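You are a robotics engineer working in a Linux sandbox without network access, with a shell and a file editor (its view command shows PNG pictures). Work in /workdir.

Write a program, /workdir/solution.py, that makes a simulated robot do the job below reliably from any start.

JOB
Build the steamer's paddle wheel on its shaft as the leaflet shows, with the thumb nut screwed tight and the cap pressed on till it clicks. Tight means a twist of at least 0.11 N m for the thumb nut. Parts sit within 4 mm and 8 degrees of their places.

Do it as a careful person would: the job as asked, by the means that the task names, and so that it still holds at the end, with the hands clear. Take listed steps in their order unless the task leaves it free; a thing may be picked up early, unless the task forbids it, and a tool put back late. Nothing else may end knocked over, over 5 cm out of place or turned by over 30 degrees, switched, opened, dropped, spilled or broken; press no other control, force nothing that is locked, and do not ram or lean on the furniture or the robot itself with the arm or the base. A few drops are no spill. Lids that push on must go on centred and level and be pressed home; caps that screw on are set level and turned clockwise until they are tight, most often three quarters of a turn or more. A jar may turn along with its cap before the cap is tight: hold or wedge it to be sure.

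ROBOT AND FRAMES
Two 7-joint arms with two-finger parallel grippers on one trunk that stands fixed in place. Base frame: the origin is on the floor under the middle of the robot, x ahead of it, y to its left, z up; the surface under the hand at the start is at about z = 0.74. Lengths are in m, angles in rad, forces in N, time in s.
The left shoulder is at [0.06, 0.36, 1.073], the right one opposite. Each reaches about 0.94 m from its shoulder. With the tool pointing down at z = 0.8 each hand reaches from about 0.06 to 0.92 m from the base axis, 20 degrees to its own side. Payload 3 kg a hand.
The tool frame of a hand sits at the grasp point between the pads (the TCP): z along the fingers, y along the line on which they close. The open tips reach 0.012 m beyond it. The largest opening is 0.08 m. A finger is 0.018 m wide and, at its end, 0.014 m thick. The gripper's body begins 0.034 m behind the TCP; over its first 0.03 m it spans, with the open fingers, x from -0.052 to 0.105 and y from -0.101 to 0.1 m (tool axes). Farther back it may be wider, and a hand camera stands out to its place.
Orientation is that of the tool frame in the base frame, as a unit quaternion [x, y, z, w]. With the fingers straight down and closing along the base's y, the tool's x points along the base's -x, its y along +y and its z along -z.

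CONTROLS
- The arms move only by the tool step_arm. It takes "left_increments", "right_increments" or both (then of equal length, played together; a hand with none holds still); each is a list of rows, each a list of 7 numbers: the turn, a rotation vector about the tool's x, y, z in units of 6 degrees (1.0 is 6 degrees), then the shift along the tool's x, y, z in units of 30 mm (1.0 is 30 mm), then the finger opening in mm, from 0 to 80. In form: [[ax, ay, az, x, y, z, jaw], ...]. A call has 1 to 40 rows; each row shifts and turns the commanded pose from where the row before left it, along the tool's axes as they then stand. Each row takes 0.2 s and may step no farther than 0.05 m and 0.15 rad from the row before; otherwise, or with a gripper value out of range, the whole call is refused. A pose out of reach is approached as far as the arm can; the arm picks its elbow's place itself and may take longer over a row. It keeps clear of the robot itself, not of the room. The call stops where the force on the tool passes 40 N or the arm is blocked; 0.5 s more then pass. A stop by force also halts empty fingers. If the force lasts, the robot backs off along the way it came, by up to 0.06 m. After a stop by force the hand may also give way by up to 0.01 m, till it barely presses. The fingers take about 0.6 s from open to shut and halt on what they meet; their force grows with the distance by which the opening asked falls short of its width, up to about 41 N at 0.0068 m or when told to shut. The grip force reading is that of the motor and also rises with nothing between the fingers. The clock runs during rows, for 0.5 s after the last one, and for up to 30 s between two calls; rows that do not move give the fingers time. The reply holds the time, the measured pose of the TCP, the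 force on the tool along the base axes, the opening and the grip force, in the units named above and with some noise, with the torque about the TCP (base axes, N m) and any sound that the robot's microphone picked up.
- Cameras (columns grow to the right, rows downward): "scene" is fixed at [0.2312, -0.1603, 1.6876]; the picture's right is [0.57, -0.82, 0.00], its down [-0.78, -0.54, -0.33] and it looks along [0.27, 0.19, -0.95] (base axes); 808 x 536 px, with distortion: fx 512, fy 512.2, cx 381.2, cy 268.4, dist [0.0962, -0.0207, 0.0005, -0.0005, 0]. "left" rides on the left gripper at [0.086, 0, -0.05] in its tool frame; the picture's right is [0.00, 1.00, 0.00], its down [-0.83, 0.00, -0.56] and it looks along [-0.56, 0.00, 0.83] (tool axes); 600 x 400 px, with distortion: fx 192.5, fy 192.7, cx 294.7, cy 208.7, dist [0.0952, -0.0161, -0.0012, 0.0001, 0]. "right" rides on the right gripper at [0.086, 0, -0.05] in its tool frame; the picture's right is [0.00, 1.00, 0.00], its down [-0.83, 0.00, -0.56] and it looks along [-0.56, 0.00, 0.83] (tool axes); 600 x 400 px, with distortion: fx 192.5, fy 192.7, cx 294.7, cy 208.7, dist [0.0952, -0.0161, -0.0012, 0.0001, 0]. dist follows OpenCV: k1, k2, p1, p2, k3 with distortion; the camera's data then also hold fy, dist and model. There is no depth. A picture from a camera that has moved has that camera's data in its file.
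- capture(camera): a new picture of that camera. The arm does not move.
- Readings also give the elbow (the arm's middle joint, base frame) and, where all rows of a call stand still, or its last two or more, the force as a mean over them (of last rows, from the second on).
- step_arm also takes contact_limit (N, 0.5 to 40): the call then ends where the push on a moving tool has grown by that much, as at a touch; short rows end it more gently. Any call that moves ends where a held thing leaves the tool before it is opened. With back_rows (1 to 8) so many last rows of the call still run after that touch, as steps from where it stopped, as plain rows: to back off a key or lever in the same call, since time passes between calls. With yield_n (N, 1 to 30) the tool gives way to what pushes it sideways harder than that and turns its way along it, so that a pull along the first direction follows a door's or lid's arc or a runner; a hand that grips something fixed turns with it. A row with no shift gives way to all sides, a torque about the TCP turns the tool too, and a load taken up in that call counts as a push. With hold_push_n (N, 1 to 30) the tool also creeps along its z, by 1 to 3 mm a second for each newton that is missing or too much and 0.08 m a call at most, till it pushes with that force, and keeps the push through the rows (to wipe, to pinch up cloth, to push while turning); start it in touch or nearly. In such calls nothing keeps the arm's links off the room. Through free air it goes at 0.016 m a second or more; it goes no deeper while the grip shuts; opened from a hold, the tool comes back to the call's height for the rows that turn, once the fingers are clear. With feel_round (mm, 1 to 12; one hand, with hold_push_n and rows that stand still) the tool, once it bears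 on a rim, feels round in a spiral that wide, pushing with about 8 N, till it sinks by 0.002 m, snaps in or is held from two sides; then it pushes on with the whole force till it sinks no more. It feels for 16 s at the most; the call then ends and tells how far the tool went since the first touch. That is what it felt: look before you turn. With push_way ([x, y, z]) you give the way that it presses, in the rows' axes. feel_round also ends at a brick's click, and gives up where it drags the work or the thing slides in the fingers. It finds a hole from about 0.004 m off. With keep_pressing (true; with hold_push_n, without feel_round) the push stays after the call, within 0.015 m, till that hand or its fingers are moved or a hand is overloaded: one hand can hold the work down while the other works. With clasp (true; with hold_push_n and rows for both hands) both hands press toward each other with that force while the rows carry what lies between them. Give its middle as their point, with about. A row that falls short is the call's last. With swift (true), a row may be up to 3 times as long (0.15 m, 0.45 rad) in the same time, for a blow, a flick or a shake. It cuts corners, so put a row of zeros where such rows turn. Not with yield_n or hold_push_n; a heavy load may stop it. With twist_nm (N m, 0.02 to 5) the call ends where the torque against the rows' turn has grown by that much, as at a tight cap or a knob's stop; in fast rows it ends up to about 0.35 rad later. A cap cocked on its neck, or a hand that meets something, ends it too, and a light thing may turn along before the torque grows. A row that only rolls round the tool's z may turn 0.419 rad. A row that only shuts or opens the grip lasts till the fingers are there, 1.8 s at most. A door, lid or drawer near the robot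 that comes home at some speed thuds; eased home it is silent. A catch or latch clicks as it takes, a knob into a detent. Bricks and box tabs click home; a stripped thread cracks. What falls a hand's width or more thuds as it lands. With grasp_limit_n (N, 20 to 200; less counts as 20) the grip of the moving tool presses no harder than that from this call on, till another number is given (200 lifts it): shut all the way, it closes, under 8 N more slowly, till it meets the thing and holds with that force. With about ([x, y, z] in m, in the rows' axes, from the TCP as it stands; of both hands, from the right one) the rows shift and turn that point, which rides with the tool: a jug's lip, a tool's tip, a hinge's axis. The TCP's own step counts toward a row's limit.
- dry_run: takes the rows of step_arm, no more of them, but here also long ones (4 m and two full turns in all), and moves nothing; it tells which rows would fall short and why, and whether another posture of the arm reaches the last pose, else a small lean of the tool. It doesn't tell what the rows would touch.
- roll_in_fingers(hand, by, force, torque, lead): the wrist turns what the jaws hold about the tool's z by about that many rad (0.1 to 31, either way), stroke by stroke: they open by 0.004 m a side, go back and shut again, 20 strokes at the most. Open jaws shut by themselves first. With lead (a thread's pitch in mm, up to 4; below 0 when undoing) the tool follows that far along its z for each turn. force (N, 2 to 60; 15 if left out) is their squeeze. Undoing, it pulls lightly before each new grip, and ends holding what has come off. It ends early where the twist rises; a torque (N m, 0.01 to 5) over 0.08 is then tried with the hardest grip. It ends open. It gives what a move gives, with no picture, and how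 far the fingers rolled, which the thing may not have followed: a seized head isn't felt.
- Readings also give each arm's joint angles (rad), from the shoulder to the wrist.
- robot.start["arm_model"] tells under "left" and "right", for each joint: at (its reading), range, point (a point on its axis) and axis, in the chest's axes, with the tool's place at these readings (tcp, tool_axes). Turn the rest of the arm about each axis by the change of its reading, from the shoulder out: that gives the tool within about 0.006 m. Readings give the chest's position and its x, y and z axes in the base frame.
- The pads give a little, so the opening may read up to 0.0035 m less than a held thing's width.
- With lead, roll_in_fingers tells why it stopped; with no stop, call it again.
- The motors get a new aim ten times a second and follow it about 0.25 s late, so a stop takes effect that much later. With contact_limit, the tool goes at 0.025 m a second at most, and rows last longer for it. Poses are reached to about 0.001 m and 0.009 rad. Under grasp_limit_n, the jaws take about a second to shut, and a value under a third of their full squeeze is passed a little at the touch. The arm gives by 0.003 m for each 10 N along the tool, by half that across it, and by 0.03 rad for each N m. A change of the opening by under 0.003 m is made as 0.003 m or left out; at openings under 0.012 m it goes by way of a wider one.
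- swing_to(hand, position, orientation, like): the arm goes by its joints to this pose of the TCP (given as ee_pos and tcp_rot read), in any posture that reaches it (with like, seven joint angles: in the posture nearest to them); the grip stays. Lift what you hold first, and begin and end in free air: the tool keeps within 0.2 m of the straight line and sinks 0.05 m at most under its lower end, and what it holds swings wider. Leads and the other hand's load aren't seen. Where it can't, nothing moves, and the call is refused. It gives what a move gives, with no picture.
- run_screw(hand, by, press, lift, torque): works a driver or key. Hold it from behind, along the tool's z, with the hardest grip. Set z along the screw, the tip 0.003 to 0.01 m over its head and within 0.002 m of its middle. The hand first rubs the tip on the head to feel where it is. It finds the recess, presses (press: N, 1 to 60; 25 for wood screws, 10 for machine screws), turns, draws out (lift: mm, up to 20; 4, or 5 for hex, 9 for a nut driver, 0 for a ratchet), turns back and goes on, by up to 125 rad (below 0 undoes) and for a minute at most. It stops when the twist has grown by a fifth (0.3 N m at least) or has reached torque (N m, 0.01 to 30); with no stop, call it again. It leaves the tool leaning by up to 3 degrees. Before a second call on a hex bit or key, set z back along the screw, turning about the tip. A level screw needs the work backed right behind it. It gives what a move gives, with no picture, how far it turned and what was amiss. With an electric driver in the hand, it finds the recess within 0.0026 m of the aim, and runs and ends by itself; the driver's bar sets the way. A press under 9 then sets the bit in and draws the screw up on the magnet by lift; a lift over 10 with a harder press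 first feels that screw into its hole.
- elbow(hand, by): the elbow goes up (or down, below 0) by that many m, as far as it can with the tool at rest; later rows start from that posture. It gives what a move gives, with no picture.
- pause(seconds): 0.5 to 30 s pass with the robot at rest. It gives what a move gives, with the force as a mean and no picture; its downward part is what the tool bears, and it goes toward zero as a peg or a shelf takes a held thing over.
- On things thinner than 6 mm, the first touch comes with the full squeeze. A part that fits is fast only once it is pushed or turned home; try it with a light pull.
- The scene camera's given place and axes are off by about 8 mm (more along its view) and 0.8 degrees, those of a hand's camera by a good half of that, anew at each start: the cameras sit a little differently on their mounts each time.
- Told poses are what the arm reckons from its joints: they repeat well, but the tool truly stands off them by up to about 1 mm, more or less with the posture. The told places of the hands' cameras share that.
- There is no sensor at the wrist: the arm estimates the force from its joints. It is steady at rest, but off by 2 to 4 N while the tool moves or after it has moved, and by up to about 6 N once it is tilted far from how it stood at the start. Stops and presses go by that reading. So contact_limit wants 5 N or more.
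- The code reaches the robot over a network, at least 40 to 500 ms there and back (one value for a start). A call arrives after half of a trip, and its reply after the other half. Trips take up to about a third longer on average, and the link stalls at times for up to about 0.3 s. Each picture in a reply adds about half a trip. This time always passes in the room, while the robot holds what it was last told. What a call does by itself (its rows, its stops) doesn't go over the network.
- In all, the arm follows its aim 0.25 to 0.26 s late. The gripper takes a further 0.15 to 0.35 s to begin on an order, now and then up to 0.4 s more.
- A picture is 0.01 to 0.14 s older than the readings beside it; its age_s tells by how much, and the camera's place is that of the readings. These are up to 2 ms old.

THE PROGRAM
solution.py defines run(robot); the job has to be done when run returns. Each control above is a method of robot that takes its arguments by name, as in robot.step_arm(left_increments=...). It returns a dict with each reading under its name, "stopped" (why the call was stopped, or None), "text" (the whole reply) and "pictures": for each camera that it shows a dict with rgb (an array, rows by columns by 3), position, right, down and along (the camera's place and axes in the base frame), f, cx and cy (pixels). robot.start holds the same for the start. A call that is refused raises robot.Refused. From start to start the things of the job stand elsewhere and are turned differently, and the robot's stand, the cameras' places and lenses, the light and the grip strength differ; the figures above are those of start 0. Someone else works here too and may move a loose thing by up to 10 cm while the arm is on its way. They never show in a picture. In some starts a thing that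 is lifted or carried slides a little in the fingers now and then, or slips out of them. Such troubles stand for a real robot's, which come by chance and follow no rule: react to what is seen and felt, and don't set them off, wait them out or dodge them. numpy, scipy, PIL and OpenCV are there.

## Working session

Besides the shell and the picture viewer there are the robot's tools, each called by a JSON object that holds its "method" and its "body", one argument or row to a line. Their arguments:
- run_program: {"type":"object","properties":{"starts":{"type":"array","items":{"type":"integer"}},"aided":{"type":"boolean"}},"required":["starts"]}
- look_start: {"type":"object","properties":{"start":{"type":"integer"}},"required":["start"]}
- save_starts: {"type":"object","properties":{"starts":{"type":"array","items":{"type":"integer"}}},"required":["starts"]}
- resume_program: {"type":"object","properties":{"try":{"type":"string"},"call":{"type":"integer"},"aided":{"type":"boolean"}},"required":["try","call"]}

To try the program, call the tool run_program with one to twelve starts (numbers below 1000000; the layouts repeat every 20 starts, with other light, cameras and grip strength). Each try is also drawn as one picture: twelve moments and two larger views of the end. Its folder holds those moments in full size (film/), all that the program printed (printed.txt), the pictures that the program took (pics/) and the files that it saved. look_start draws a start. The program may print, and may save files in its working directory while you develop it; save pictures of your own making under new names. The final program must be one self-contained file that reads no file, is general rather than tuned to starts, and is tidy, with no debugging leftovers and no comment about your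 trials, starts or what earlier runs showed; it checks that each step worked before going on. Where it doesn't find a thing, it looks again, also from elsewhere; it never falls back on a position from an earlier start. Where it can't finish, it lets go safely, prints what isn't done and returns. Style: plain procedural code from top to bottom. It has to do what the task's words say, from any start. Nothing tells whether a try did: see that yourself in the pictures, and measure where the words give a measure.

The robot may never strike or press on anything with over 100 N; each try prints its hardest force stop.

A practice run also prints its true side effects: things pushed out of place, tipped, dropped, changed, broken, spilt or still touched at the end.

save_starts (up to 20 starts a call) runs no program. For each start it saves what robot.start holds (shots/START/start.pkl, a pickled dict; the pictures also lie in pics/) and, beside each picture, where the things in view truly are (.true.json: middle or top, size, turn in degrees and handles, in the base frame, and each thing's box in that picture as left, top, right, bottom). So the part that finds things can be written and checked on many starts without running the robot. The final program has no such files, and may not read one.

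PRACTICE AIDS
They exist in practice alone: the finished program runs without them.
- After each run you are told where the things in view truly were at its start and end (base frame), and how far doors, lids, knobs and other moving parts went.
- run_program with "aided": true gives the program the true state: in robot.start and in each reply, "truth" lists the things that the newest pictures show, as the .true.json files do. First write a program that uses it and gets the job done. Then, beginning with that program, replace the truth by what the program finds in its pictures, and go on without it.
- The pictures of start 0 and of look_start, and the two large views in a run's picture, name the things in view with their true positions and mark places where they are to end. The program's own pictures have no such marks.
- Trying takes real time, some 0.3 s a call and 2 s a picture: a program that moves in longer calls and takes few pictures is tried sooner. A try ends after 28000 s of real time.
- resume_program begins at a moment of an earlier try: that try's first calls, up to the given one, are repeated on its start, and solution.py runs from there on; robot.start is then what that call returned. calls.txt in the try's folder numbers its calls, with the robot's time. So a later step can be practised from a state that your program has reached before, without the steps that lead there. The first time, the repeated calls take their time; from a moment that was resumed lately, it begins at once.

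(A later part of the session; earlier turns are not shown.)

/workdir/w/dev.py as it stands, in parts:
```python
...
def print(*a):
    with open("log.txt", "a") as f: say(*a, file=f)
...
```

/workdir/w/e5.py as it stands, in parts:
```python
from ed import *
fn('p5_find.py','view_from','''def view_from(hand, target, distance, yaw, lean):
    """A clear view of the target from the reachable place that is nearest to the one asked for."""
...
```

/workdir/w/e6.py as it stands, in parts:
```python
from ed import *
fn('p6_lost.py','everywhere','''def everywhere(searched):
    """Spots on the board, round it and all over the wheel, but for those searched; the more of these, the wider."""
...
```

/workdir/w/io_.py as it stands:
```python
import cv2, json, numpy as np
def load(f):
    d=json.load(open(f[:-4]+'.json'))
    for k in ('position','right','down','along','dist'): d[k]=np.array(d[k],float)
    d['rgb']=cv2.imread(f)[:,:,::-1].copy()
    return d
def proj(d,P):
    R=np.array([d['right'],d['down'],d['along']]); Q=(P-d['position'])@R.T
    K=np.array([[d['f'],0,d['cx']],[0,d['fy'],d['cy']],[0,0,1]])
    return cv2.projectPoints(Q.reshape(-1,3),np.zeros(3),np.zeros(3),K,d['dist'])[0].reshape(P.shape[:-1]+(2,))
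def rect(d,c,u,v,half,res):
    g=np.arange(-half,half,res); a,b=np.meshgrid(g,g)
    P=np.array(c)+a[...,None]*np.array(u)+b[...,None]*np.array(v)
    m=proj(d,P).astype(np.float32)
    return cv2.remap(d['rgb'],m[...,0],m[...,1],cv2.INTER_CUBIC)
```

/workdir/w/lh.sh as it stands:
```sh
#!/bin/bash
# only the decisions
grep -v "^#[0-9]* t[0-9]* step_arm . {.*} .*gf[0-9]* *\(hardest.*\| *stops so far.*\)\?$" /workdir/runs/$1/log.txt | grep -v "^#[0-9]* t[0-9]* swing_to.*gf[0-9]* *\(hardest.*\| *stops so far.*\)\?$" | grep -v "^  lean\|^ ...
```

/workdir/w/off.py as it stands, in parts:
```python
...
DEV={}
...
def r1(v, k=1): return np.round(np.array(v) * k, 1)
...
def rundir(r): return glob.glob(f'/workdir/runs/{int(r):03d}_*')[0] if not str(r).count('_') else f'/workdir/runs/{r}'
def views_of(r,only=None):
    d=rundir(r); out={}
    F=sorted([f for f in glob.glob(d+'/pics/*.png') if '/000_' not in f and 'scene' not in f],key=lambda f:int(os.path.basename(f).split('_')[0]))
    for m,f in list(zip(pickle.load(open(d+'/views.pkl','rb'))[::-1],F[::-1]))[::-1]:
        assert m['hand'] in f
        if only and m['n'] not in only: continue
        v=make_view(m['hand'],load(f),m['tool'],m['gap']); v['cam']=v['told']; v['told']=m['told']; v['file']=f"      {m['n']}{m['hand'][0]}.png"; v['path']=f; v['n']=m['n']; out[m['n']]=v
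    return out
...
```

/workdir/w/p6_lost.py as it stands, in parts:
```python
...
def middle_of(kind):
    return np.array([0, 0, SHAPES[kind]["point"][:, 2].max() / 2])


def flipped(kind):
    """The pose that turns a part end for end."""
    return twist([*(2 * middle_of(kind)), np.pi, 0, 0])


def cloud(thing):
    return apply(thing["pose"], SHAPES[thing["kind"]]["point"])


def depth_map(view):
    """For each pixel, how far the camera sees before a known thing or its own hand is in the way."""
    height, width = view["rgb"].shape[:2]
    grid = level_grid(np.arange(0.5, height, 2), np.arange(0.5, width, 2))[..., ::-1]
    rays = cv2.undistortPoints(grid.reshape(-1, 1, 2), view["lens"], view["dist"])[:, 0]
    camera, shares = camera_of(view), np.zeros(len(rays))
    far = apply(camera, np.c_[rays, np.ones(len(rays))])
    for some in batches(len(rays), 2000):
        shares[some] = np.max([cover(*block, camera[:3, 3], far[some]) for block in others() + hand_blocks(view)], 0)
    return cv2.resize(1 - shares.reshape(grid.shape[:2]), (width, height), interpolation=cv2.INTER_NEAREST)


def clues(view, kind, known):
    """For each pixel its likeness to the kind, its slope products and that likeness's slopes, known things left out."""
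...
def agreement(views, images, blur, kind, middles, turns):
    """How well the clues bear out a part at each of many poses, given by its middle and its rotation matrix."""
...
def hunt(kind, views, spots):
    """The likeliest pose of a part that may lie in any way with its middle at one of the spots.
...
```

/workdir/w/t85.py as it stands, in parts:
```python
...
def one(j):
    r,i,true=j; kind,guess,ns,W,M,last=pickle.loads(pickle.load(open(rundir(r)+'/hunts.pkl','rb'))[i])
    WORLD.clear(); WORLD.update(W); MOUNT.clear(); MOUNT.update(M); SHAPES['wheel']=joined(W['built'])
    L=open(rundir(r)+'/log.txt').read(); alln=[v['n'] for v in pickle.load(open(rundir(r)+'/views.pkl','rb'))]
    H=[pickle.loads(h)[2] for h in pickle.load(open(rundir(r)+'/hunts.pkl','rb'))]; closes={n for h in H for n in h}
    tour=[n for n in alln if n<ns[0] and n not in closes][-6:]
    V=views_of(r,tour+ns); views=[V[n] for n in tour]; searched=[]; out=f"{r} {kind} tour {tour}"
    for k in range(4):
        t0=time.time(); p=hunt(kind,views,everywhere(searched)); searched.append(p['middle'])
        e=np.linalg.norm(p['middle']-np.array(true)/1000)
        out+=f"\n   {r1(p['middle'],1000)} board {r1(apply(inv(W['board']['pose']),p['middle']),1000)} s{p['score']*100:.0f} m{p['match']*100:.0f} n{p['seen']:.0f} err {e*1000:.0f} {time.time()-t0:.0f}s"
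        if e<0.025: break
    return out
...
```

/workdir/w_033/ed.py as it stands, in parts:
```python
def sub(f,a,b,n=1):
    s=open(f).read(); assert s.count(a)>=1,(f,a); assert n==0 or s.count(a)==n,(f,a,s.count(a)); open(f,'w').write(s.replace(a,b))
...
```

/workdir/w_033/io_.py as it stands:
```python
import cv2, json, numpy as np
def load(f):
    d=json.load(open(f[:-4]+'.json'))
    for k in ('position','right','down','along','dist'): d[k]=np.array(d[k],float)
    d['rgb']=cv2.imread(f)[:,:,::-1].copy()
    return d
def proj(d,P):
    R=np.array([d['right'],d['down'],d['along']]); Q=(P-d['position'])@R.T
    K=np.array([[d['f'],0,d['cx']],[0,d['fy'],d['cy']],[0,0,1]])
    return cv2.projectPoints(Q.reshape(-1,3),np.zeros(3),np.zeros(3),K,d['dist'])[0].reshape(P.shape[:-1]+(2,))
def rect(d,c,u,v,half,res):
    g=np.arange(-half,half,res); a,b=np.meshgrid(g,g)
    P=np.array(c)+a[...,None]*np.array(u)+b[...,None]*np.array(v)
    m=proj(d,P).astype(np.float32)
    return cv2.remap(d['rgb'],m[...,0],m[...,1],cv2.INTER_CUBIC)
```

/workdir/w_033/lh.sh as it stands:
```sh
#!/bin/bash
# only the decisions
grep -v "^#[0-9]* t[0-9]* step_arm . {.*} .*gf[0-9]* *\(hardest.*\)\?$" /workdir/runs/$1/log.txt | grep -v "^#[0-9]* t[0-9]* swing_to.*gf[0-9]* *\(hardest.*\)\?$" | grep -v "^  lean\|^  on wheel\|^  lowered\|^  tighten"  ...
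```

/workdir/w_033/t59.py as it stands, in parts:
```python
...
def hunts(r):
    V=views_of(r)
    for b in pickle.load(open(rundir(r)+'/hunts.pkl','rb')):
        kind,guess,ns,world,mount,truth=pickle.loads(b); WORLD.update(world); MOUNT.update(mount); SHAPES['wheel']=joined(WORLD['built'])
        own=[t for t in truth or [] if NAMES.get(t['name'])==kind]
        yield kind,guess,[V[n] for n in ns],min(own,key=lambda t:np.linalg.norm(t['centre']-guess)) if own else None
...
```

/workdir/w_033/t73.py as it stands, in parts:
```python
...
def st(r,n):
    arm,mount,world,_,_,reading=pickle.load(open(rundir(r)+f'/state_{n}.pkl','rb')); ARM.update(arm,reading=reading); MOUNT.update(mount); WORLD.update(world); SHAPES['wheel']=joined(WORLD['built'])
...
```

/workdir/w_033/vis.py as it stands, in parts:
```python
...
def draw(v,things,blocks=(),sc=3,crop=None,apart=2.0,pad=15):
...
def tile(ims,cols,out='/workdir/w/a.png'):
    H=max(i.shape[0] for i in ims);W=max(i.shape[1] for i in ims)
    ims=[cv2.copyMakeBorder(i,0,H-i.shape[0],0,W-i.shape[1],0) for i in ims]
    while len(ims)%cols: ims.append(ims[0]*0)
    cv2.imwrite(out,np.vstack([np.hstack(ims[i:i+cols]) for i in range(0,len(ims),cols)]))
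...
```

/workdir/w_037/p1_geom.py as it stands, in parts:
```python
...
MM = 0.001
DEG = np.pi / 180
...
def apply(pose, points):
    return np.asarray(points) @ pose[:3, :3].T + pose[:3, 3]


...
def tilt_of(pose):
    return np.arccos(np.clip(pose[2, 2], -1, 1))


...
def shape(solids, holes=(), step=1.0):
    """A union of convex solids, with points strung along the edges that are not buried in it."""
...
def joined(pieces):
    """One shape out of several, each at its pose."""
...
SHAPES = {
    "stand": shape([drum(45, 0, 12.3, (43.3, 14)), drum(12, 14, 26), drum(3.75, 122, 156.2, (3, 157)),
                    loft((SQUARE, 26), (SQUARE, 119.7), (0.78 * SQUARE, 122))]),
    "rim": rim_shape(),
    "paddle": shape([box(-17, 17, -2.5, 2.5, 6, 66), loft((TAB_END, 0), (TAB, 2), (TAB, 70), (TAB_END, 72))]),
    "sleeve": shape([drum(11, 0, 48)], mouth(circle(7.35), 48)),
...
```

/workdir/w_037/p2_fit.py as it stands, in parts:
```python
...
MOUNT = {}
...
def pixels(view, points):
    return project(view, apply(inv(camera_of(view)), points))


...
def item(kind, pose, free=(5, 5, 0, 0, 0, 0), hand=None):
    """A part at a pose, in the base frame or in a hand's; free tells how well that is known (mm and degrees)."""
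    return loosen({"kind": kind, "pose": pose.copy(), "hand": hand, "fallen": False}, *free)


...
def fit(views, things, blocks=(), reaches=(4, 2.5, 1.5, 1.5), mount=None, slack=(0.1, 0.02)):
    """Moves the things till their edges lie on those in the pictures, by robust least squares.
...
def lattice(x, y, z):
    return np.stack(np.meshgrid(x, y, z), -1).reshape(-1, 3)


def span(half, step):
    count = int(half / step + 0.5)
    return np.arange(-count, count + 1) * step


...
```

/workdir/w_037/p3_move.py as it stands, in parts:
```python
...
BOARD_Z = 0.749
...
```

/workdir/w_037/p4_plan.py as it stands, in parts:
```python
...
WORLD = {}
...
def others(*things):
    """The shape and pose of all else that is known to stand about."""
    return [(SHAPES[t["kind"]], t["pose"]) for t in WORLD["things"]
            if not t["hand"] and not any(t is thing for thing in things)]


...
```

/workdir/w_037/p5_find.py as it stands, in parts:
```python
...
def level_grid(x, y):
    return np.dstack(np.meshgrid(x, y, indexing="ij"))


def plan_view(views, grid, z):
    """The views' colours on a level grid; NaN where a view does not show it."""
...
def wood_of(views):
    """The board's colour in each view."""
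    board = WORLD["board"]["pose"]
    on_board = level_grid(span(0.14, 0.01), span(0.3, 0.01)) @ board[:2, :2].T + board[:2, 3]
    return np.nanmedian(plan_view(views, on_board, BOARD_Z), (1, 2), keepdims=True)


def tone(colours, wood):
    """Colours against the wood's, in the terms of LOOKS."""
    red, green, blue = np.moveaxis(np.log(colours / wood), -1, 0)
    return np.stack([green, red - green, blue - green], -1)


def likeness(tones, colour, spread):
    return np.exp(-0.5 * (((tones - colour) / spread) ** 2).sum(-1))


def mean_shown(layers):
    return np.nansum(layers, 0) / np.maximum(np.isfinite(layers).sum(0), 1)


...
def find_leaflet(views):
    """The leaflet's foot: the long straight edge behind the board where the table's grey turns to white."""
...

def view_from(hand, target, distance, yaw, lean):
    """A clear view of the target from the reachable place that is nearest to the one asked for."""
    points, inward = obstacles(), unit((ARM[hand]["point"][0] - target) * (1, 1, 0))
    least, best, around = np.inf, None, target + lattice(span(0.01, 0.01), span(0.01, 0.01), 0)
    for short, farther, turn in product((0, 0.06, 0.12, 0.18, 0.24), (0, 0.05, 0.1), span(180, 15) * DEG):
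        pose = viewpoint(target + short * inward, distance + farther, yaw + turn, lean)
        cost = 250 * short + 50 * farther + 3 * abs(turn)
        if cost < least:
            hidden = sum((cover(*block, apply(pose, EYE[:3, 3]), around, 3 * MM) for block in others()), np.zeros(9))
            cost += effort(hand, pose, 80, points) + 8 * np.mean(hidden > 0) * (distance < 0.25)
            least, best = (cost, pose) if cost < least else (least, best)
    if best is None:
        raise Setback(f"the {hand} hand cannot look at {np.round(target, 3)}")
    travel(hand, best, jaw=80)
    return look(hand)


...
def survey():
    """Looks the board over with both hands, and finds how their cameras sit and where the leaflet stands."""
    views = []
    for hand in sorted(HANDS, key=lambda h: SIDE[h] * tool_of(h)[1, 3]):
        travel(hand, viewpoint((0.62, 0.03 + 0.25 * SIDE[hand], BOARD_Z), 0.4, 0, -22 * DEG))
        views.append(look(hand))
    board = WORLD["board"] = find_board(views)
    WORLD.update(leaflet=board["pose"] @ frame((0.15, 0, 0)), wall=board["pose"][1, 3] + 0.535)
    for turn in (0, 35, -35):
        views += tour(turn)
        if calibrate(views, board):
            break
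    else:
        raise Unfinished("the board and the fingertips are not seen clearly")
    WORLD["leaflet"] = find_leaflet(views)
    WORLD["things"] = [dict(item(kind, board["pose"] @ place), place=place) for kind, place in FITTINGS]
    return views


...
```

```bash
cd /workdir/w; cat vis.py | head -60; cat pics.py; python3 pics.py 038_start715 110 113 116 121 124 127
```

```text
import sys,os; sys.path.insert(0,'/workdir/w')
exec(open('/workdir/w/p1_geom.py').read()); exec(open('/workdir/w/p2_fit.py').read())
from io_ import load
D=dict(r_in=30.3,r_out=67,sw=6.3,s0=39.7,s1=56.3,slw=2.8,ph=6,bh=5,ob=57.7,obw=2,ib=29.5,ibw=1.7,tw=2.8,hub=12.5,hole=5.2,bz=0,
       base=45,bt=10,sh=10,sht=22,sq=5,sqt=117,th=4,top=157,
       pw=17,pt=2.5,tl=8,tabh=6,ch=1,chz=1.5)
def rim(D):
    s=[drum(D['hub'],0,18)]
    for k in range(8):
        a=k*np.pi/4; b=a+np.pi/8; t=np.tan(np.pi/8)
        s+=[box(D['r_in'],D['s0'],-D['sw'],D['sw'],0,D['ph'],a),box(D['s1'],D['r_out'],-D['sw'],D['sw'],0,D['ph'],a),
            box(D['r_in'],D['r_out'],D['slw'],D['sw'],0,D['ph'],a),box(D['r_in'],D['r_out'],-D['sw'],-D['slw'],0,D['ph'],a),
            box(11,D['r_in']+1,-D['tw'],D['tw'],D['bz'],D['bh'],a),
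            box(D['ob']-D['obw'],D['ob']+D['obw'],-D['ob']*t+2,D['ob']*t-2,D['bz'],D['bh'],b),
            box(D['ib']-D['ibw'],D['ib']+D['ibw'],-D['ib']*t+4,D['ib']*t-4,D['bz'],D['bh'],b)]
    h=D['hole']
    return shape(s,mouth(oblong(-h,h,-h,h),18),1.5)
def stand(D):
    q=D['sq']
    return shape([drum(D['base'],0,D['bt']),drum(D['sh'],D['bt'],D['sht']),box(-q,q,-q,q,D['sht'],D['sqt']),drum(D['th'],D['sqt'],D['top'])])
def paddle(D):
    w,t,l,h,c,cz=D['pw'],D['pt'],D['tl'],D['tabh'],D['ch'],D['chz']
    return shape([box(-w,w,-t,t,h,72-h),box(-l,l,-t,t,cz,72-cz),prism(oblong(-l,l,-t,t),72-cz,72,oblong(-l+c,l-c,-t+c,t-c)),
                  prism(oblong(-l+c,l-c,-t+c,t-c),0,cz,oblong(-l,l,-t,t))])
SHAPES['finger']=shape([box(-9,9,0,14,-8,12),prism(oblong(-11,11,0,27),-36,0,oblong(-9,9,0,16))],step=3)
SHAPES['palm']=shape([box(-32,32,-102,102,-110,-34)],step=20)
CAM=frame((0.086,0,-0.05)); CAM[:3,:3]=Rotation.from_matrix(np.array([[0,1,0],[-0.8272,0,-0.562],[-0.562,0,0.8272]]).T).as_matrix()
def lv(f,gap=0.08):
    hand=f.split('_')[-1][:-4]
    v=make_view(hand,load(f),None,gap); v['tool']=v['told']@inv(CAM); v['file']=f
    return v
def draw(v,things,blocks=(),sc=3,crop=None,apart=2.0,pad=15):
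    e=visible_edges(v,things,blocks,apart=apart)
    im=v['rgb'][:,:,::-1]; g=min(2.5,220/np.percentile(im,99)); im=np.clip(im*max(g,1),0,255).astype(np.uint8)
    if crop is None:
        if len(e['uv']): crop=np.r_[np.maximum(e['uv'].min(0)-pad,0),e['uv'].max(0)+pad].astype(int)
        else: crop=(0,0,600,400)
    x0,y0,x1,y1=crop
    if sc>50: sc=sc/max(x1-x0,y1-y0)
    im=cv2.resize(im[y0:y1,x0:x1],None,fx=sc,fy=sc,interpolation=cv2.INTER_CUBIC)
    for u in e['uv']:
        cv2.circle(im,tuple(np.round(((u-[x0,y0]+0.5)*sc-0.5)*16).astype(int)),12,(0,255,0),-1,cv2.LINE_AA,4)
    cv2.putText(im,v.get('file','')[-14:-4],(3,14),0,0.5,(255,255,0),1)
    return im
def tile(ims,cols,out='/workdir/w/a.png'):
    H=max(i.shape[0] for i in ims);W=max(i.shape[1] for i in ims)
    ims=[cv2.copyMakeBorder(i,0,H-i.shape[0],0,W-i.shape[1],0) for i in ims]
    while len(ims)%cols: ims.append(ims[0]*0)
    cv2.imwrite(out,np.vstack([np.hstack(ims[i:i+cols]) for i in range(0,len(ims),cols)]))
def show(t): 
    u=untwist(t['pose']); return f"{t['kind']} {np.round(u[:3]*1000,2)} yaw {yaw_of(t['pose'])/DEG:.2f} tilt {tilt_of(t['pose'])/DEG:.2f} match {t['match']:.2f} n {t['seen']:.0f} doubt {np.round(t['doubt']/np.repeat([MM,DEG],3),2)}"
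def sm(T): return np.round(untwist(T)/np.repeat([MM,DEG],3),2)
np.set_printoptions(suppress=True,linewidth=200)
def fitdims(V,T,kind,maker,keys,D,blocks=(),reach=2.0,its=3,refit=None,apart=2.0):
    for it in range(its):
        m0=SHAPES[kind]=maker(D); tree0=cKDTree(np.c_[m0['point'],m0['n1']*1e-2,m0['n2']*1e-2])
        if refit: refit()
        disp=[]
        for k in keys:
            m1=maker(dict(D,**{k:D[k]+0.02}))
"""pics.py run n1 n2 ... : the views with these call numbers (nearest), cropped"""
from off import *
V=views_of(sys.argv[1]); ns=np.array(list(V))
ims=[]
for a in sys.argv[2:]:
    n=ns[np.abs(ns-int(a)).argmin()]; im=cv2.resize(V[n]['rgb'][60:340,130:470],None,fx=1.5,fy=1.5,interpolation=cv2.INTER_CUBIC); cv2.putText(im,str(n),(5,20),0,0.6,(0,255,0)); ims.append(im)
ims+=[ims[0]*0]*(-len(ims)%3)
cv2.imwrite('a.png',np.vstack([np.hstack(ims[i:i+3]) for i in range(0,len(ims),3)])[...,::-1])
```

View /workdir/w/a.png

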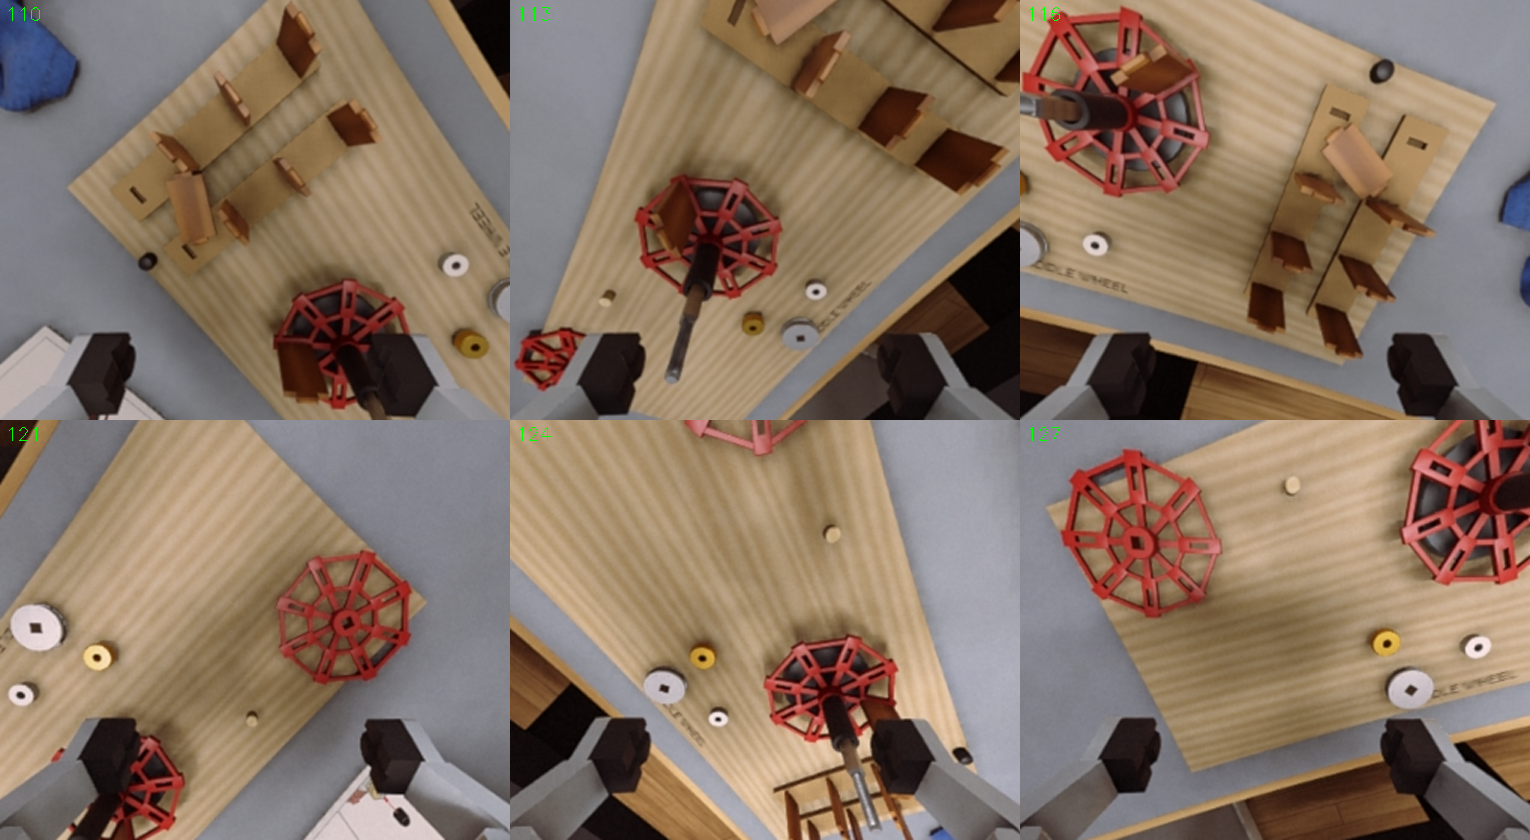

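```bash
cd /workdir/w; cat ed.py; cp -r /workdir/w/p?_*.py /tmp/; cat > e9.py <<'E'
from ed import *
sub('p5_find.py','''def view_from(hand''','''def find_table(views):
    """Points on the board and the bare table round it, as against the table's edge, the floor and other things."""
    board, own = WORLD["board"]["pose"], level_grid(span(0.4, 0.004), span(0.6, 0.004))
    grid, outside = own @ board[:2, :2].T + board[:2, 3], (np.abs(own) - [0.15, 0.31]).max(2)
    tones = tone(plan_view(views, grid, BOARD_Z - 6 * MM), wood_of(views))
    grey = np.nanmedian(tones[:, (outside > 0.005) & (outside < 0.03)], (0, 1))
    bare = (mean_shown(likeness(tones, grey, (0.7, 0.1, 0.1))) > 0.35) | (outside < 0.015)
    return grid[cv2.erode(bare.astype(np.uint8), np.ones((3, 3))) > 0]


def view_from(hand''')
sub('p5_find.py','''    WORLD["leaflet"] = find_leaflet(views)
''','''    WORLD.update(leaflet=find_leaflet(views), table=find_table(views))
''')
sub('p5_find.py','''and finds how their cameras sit and where the leaflet stands.''','''and finds how their cameras sit, the leaflet and the table.''')
sub('p6_lost.py','''    """For each pixel, how far the camera sees before a known thing or its own hand is in the way."""''',
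'''    """For each pixel, how far the camera sees before a known thing or its own hand is in the way.

    Against a background other than the board or the bare table, nothing that lies low counts as seen.
    """''')
sub('p6_lost.py','''    return cv2.resize(1 - shares.reshape(grid.shape[:2]), (width, height), interpolation=cv2.INTER_NEAREST)''',
'''    ways = far - camera[:3, 3]
    to_table, to_low = ((camera[2, 3] - BOARD_Z - z) / np.maximum(-ways[:, 2], 0.01) for z in (-6 * MM, 0.055))
    bare = cKDTree(WORLD["table"]).query(camera[:2, 3] + to_table[:, None] * ways[:, :2], distance_upper_bound=4 * MM)[0]
    depth = np.minimum(1 - shares, np.where(np.isfinite(bare), 1, to_low))
    return cv2.resize(depth.reshape(grid.shape[:2]), (width, height), interpolation=cv2.INTER_NEAREST)''')
E
python3 e9.py; cat >> off.py <<'E'
def table_of(r):
    ns=[v['n'] for v in pickle.load(open(rundir(r)+'/views.pkl','rb'))][:8]; WORLD['table']=find_table(list(views_of(r,ns).values()))
E
cat > t86.py <<'E'
from t73 import *
ims=[]
for r in sorted(glob.glob('/workdir/runs/038_*')):
    r=os.path.basename(r); st(r,'1'); table_of(r)
    ns=[v['n'] for v in pickle.load(open(rundir(r)+'/views.pkl','rb'))][:8]; V=list(views_of(r,ns).values())
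    board, own = WORLD["board"]["pose"], level_grid(span(0.4, 0.004), span(0.6, 0.004)); grid=own @ board[:2, :2].T + board[:2, 3]
    im=np.nan_to_num(np.nanmedian(plan_view(V,grid,BOARD_Z-.006),0)); ok=cKDTree(WORLD['table']).query(grid)[0]<0.001
    im[~ok]=im[~ok]*(1,.6,1)+(40,0,40); ims.append(np.clip(im[::-1,::-1,::-1],0,255).astype(np.uint8))
tile(ims,4)
E
python3 t86.py 2>&1 | tail -3
```

```text
def sub(f,a,b,n=1):
    s=open(f).read(); assert s.count(a)>=1,(f,a); assert n==0 or s.count(a)==n,(f,a,s.count(a)); open(f,'w').write(s.replace(a,b))
def fn(f,name,new):
    """replace a top-level function"""
    import re
    s=open(f).read(); m=re.search(r'^def %s\(.*?(?=^(def |class |# ---|[A-Z_]+ = )|\Z)'%name,s,re.S|re.M); assert m,name
    tail='\n\n\n' if m.end()<len(s) else '\n'
    open(f,'w').write(s[:m.start()]+(new.strip('\n')+tail if new else '')+s[m.end():])
/workdir/w/t86.py:7: RuntimeWarning: All-NaN slice encountered
  im=np.nan_to_num(np.nanmedian(plan_view(V,grid,BOARD_Z-.006),0)); ok=cKDTree(WORLD['table']).query(grid)[0]<0.001
```

View /workdir/w/a.png

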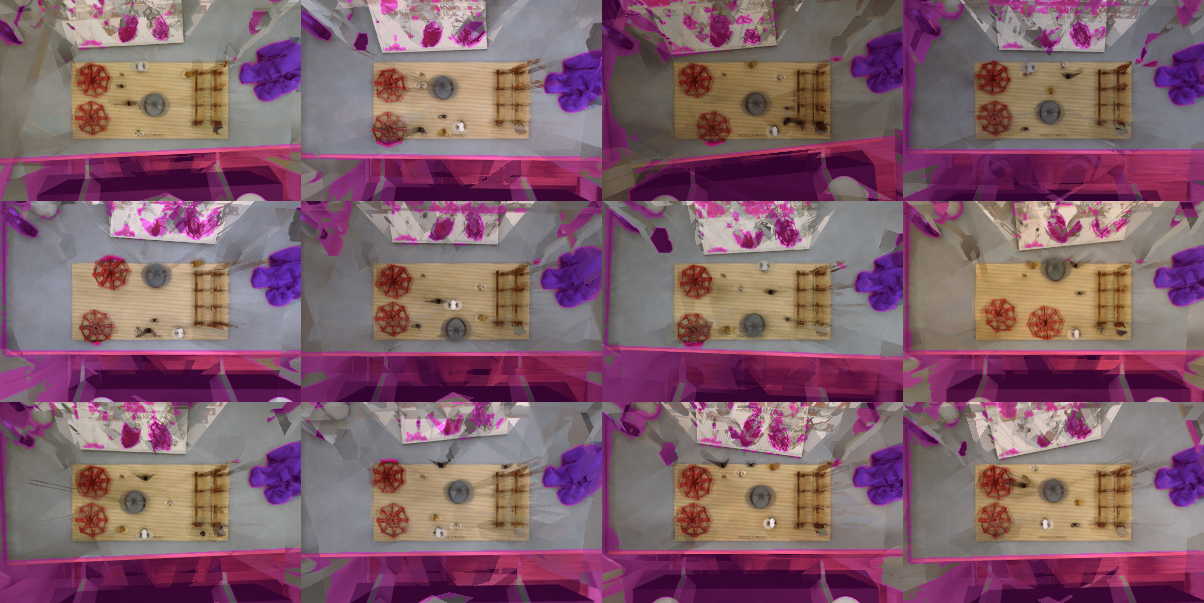

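```bash
cd /workdir/w; sed -i "s/SHAPES\['wheel'\]=joined(W\['built'\])$/SHAPES['wheel']=joined(W['built']); table_of(r)/" t85.py t80.py; time python3 t85.py 702 715 705
```

```text
038_start702 paddle tour [411, 414, 417, 422, 425, 428]
   [ 399.  -248.1  763.1] board [ -48.  -220.5   14.1] s46 m79 n763 err 4 24s
038_start715 paddle tour [110, 113, 116, 121, 124, 127]
   [ 629.7 -144.2  759.5] board [  68.6 -220.    10.7] s37 m92 n398 err 1 23s
038_start705 paddle tour [347, 350, 353, 358, 361, 364]
   [571.2 154.8 753.6] board [55.5 -8.7  4.7] s28 m69 n213 err 78 19s
   [658.5 144.7 807.6] board [142.8 -18.8  58.7] s21 m91 n136 err 35 16s
   [ 325.8 -263.   803.3] board [-189.9 -426.6   54.4] s26 m82 n162 err 495 17s
   [ 324.8 -340.8  792.5] board [-190.9 -504.3   43.6] s30 m87 n91 err 559 18s
real	1m35.681s
user	1m57.872s
sys	0m1.240s
```

```bash
cd /workdir/w; python3 pics.py 038_start705 347 350 353 358 361 364
```

```text
(no output)
```

View /workdir/w/a.png

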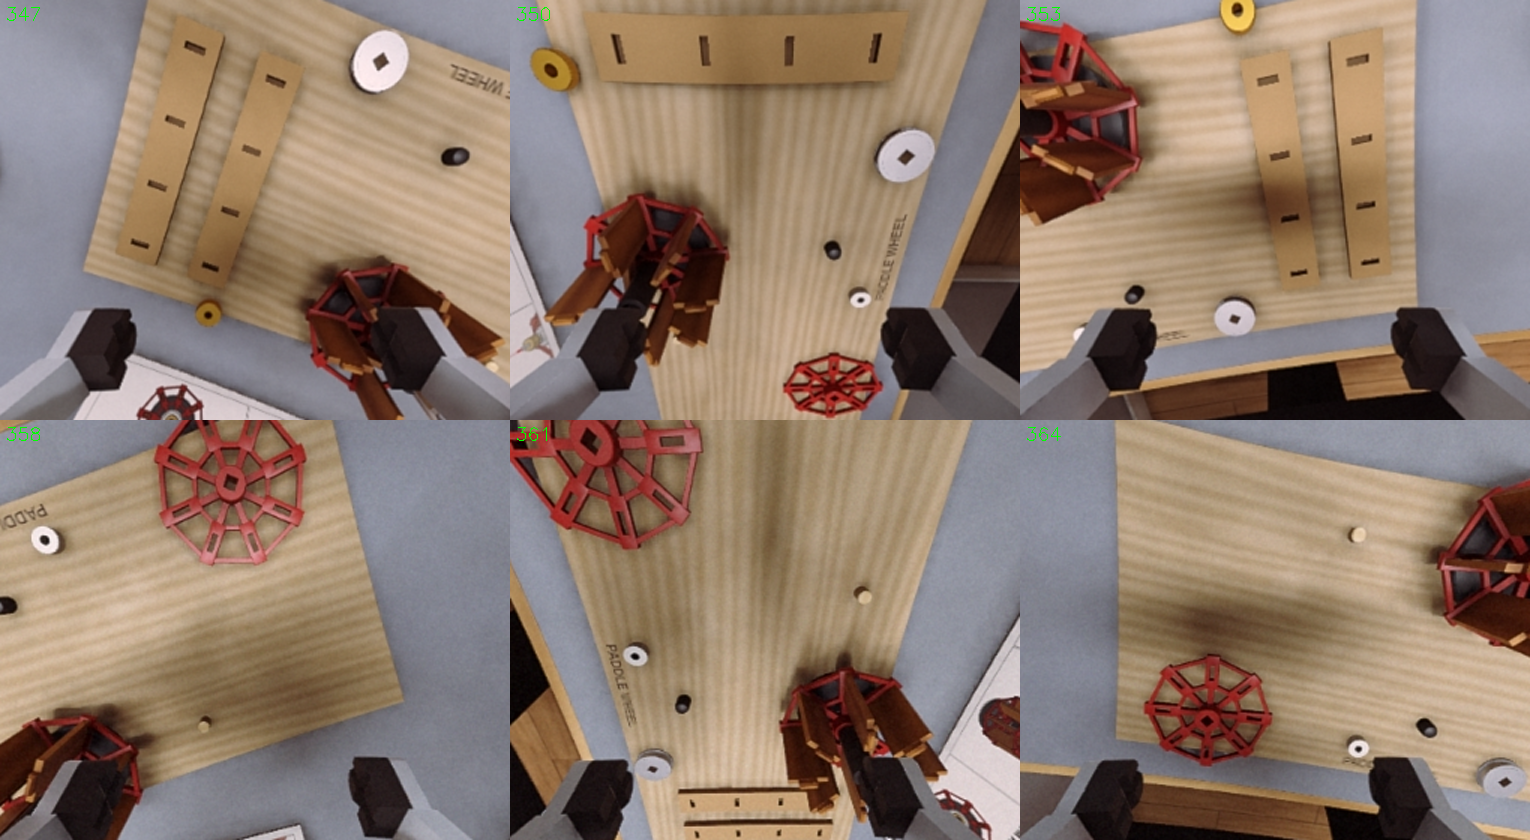

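```bash
cd /workdir/w; ./lh.sh 038_start701 190 | grep -A36 "DROP cap" | head -50; grep -h "hunted cap" /workdir/runs/0[23]*/log.txt | grep -v "tilt 180" | cut -c1-160 | head -30
```

```text
#666 DROP cap 0.12
Setback: the cap has left the fingers.
== saved sb668 at call 668 t1463
  TRUTH #672 cap at [541. 111. 757.] off [541.  111.  749.5] tilt 113
  lost ['cap']
  hunted cap [540.7 109.2 759. ] [539.9 111.9 758.7] 65.1 [103.7  76.4] truth off [ 1.1 -0.9 -1.7] tilt 113
  move wheel left [ 17.4 -42.1   0. ] 0.0
  TRUTH #713 paddle at [605.  42. 811.] off [ 1.1 -0.6 -3.1] tilt 180
  grasp cap left 16.3 True 16 [538.8 118.2 773.1 -10.5 -12.5 -79.6]
  set down cap -50.2 -43.9 -9.7
#727 t1619 step_arm l {'contact_limit': 5} p[574.  399.5 768.2] F[2.3 0.7 2.2] Tz0.04 gap15.0 gf29 stopped in row 17 (left hand): the force on the tool changed by as much as 
  TRUTH #735 cap at [572. 400. 757.] off [ 0.6  0.5 -4.9] tilt 180
  lost ['cap']
  hunted cap [572.2 401.7 759. ] [572.2 399.6 763.5] 0.2 [130.9  98. ] truth off [-0.2  0.4 -6.5] tilt 180
  grasp cap left 10.1 False 16 [572.2 399.6 771.    0.2  -0.  -40.1]
  set down cap 0.2 0.2 -13.4
#776 t1747 step_arm l {'contact_limit': 5} p[573.7 399.6 770. ] F[0.9 0.4 1.6] Tz-0.07 gap15.0 gf29 stopped in row 16 (left hand): the force on the tool changed by as much as 
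  lost ['cap']
  hunted cap [572.2 404.7 759. ] [573.5 399.4 763.4] 0.2 [128.6  98.6] truth off [-0.5  0.6 -6.4] tilt 180
  grasp cap left 10.1 False 16 [573.5 399.4 770.9  -0.1   0.1 -40.9]
  set down cap 0.0 0.0 -13.4
#825 t1879 step_arm l {'contact_limit': 5} p[574.6 400.1 770. ] F[-0.1 -0.5  3.6] Tz-0.07 gap15.0 gf29 stopped in row 15 (left hand): the force on the tool changed by as much as 
  TRUTH #833 cap at [574. 401. 757.] off [-1.2  1.2 -3.3] tilt 180
  lost ['cap']
  hunted cap [576.7 406.2 759. ] [574.5 400.2 763.4] 0.2 [135.2  98.4] truth off [-0.5  0.8 -6.4] tilt 180
  grasp cap left 10.1 False 16 [574.5 400.2 770.9   0.1  -0.2 -38.9]
  set down cap 0.0 0.0 -13.4
#874 t2007 step_arm l {'contact_limit': 5} p[574.6 400.4 770. ] F[2.  0.6 2.6] Tz0.09 gap15.0 gf29 stopped in row 15 (left hand): the force on the tool changed by as much as 
  lost ['cap']
  hunted cap [573.7 404.7 759. ] [574.8 400.5 763.5] 0.4 [132.4  97.6] truth off [-0.8  0.5 -6.5] tilt 180
  grasp cap left 10.1 False 16 [574.8 400.4 771.    0.3   0.2 -48.3]
  set down cap -0.3 -0.3 -13.4
#923 t2137 step_arm l {'contact_limit': 5} p[574.7 400.1 770.6] F[2.3 0.9 1.6] Tz-0.10 gap15.0 gf29 stopped in row 15 (left hand): the force on the tool changed by as much as 
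  lost ['cap']
  hunted cap [570.7 403.2 759. ] [574.3 400.  763.6] 0.2 [123.6  97.8] truth off [-0.3  1.  -6.6] tilt 180
  grasp cap left 10.1 False 16 [574.3 400.  771.1   0.1   0.2 -45.9]
  set down cap -0.0 -0.0 -13.4
  hunted cap [557.1 -24.9 759. ] [557.9 -25.6 758.1] 0.2 [ 56.1 100. ] truth off [ 0.1 -0.4 -1.1] tilt 0
  hunted cap [558.6 -24.9 759. ] [557.9 -25.8 757.9] 0.5 [48.  96.2] truth off [ 0.1 -0.2 -0.9] tilt 0
  hunted cap [558.6 -24.9 759. ] [557.9 -25.7 758. ] 0.2 [47.3 97. ] truth off [ 0.1 -0.3 -1. ] tilt 0
  hunted cap [554.3  87.2 759. ] [556.7  86.7 757.4] 166.8 [42.9 57.7] truth off [-0.7  0.3 -0.4] tilt 90
  hunted cap [654.8 -34.3 759. ] [652.9 -29.1 757.4] 87.4 [12.3 99.2] truth off [-96.9 116.1  -0.4] tilt 90
  hunted cap [641.3  51.2 759. ] [634.6  46.1 753. ] 104.8 [12.2 64.8] truth off [-78.6  40.9   4. ] tilt 90
  hunted cap [557.   86.3 756.3] [556.8  86.7 756. ] 167.2 [44.3 58.3] truth off [-0.8  0.3  1. ] tilt 90
  hunted cap [556.9  86.5 756.2] [556.3  87.2 759.7] 13.1 [39.5 56.4] truth off [-0.3 -0.2 -2.7] tilt 90
  hunted cap [556.9  86.5 756.3] [556.8  86.9 755.9] 165.3 [42.9 56.6] truth off [-0.8  0.1  1.1] tilt 90
  hunted cap [556.9  86.5 756.2] [556.5  86.7 756.8] 165.9 [41.8 55.3] truth off [-0.5  0.3  0.2] tilt 90
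  hunted cap [411.1  65.2 759. ] [411.6  66.1 757.3] 170.7 [48.1 67.9] truth off [ 0.4 -0.1 -0.3] tilt 90
  hunted cap [537.1  27.7 759. ] [532.   22.  758.6] 120.8 [13.9 78.6] truth off [-120.    44.    -1.6] tilt 90
  hunted cap [658.6 143.2 759. ] [653.3 135.8 766.5] 172.8 [14.9 59.3] truth off [-241.3  -69.8   -9.5] tilt 90
  hunted cap [411.7  65.9 756.5] [412.   65.8 756.7] 169.4 [46.7 67.2] truth off [0.  0.2 0.3] tilt 90
  hunted cap [412.   65.5 756.3] [412.2  65.9 756.8] 170.1 [48.  64.9] truth off [-0.2  0.1  0.2] tilt 90
  hunted cap [412.2  65.5 756.4] [412.3  65.6 756.9] 171.7 [46.  66.4] truth off [-0.3  0.4  0.1] tilt 90
  hunted cap [412.1  65.6 756.5] [411.9  65.9 756.9] 171.7 [48.8 63.8] truth off [0.1 0.1 0.1] tilt 90
  hunted cap [ 440.1 -138.4  759. ] [ 442.4 -138.9  758.8] 0.6 [116.   96.4] truth off [-0.4 -0.1 -1.8] tilt 0
  hunted cap [ 424.2 -162.9  759. ] [ 424.6 -162.2  757.8] 0.6 [120.7 100. ] truth off [-0.6 -0.8 -0.8] tilt 0
  hunted cap [517.2 117.4 759. ] [518.6 118.  758.2] 1.3 [103.  95.] truth off [ 0.4  1.  -1.2] tilt 0
  hunted cap [669.7 -40.6 759. ] [668.3 -41.9 757.7] 3.8 [72.6 99.2] truth off [-0.3 -0.1 -0.7] tilt 0
  hunted cap [677.1 -99.8 759. ] [703.2 -89.7 789.6] 65.2 [20.6 22.9] truth off [ -43.2 -296.3  -41.6] tilt 90
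  hunted cap [489.6  56.2 759. ] [482.3  39.7 784.4] 87.1 [35.2  0. ] truth off [ 177.7 -425.7  -36.4] tilt 90
  hunted cap [666.6 110.2 759. ] [698.7 139.2 760.9] 77.9 [21. 14.] truth off [ -38.7 -525.2  -12.9] tilt 90
  hunted cap [540.7 109.2 759. ] [539.9 111.9 758.7] 65.1 [103.7  76.4] truth off [ 1.1 -0.9 -1.7] tilt 113
```

```bash
cd /workdir/w; cat > t87.py <<'E'
from off import *
r='038_start701'; H=[pickle.loads(h) for h in pickle.load(open(rundir(r)+'/hunts.pkl','rb'))]; H=[h for h in H if h[0]=='cap'][:2]
ims=[]
for kind,guess,ns,W,M,last in H:
    WORLD.clear(); WORLD.update(W); MOUNT.clear(); MOUNT.update(M); SHAPES['wheel']=joined(W['built']); table_of(r)
    V=views_of(r,ns); vs=[V[n] for n in ns]
    p=hunt(kind,vs,guess+lattice(*[span(0.028,0.004)]*3))
    for q in DEV['parts']: print(r1(q['middle'],1000),r1(tilt_of(q['pose'])/DEG),r1([q['score'],q['match']],100),r1(q['seen']),r1(cloud(q)[:,2].min()-BOARD_Z,1000))
    f=item(kind,p['pose']@flipped(kind),(3,3,3,10,10,10)); fit([dict(v) for v in vs],[f],others(),reaches=(4,2.5,1.5),slack=(.4,.04))
    f['middle']=apply(f['pose'],middle_of(kind)); known=[t for t in WORLD['things'] if not t['hand']]+[item('board',WORLD['board']['pose'])]
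    s=agreement(vs,[cv2.GaussianBlur(clues(v,kind,known),(0,0),.8) for v in vs],.8,kind,f['middle'][None],f['pose'][None,:3,:3])[0]
    print('flipped',r1(f['middle'],1000),r1(tilt_of(f['pose'])/DEG),r1([s,f['match']],100),r1(f['seen']),r1(cloud(f)[:,2].min()-BOARD_Z,1000))
    for v in vs:
        c=pixels(v,p['middle']).astype(int); crop=np.r_[c-22,c+22]
        ims+=[draw(v,[p],sc=5.5,crop=crop,apart=0),draw(v,[f],sc=5.5,crop=crop,apart=0)]
tile(ims,6)
E
python3 t87.py
```

```text
[540.  110.2 758.3] 31.2 [112.7  64.6] 182.1 -1.7
[539.9 111.9 758.7] 63.6 [102.7  75. ] 188.7 -1.0
[540.8 110.2 759.6] 32.5 [111.2  56.7] 183.8 -0.4
[540.1 110.  758.8] 109.9 [103.6  95.8] 187.8 1.0
[538.8 111.5 754.6] 152.9 [102.1  68.1] 179.7 -3.0
[539.5 111.4 753.8] 158.7 [96.2 76.1] 176.2 -3.8
[540.  110.1 757.4] 21.1 [104.4  76.8] 177.2 -1.9
[540.  110.1 758.2] 32.7 [111.4  66.1] 182.3 -1.8
[539.9 110.1 758.1] 34.2 [110.1  67. ] 183.0 -2.0
[539.8 111.8 758.8] 65.5 [103.1  75. ] 189.3 -0.8
[539.9 110.1 758.1] 33.6 [110.8  66.4] 182.8 -2.0
[540.  110.1 758.2] 31.3 [111.9  65.3] 181.9 -1.8
flipped [539.9 111.9 758.9] 64.8 [102.6  76.3] 188.8 -0.7
[572.2 399.6 763.6] 0.2 [130.5  97.5] 216.4 6.6
[572.2 399.6 763.6] 0.2 [129.8  97.9] 216.5 6.6
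[572.2 399.6 759.6] 179.7 [123.5  98.2] 215.9 2.6
[572.2 399.7 759.5] 179.8 [123.9  98.1] 215.6 2.5
[571.7 399.6 761.9] 86.5 [97.6 50.8] 225.5 4.5
[572.  400.5 761. ] 82.7 [97.2 54.9] 226.3 3.0
[572.2 399.6 763.6] 0.1 [130.   97.7] 216.4 6.6
[572.2 399.6 763.6] 0.3 [129.9  98. ] 216.4 6.6
[572.2 399.6 763.6] 0.2 [129.7  98. ] 216.4 6.6
[572.2 399.6 763.6] 0.3 [129.9  98. ] 216.4 6.6
[572.2 399.6 763.6] 0.3 [130.8  98. ] 216.4 6.5
[572.2 399.6 763.6] 0.2 [130.4  97.9] 216.3 6.5
flipped [572.2 399.6 759.8] 179.6 [122.5  98. ] 216.3 2.8
```

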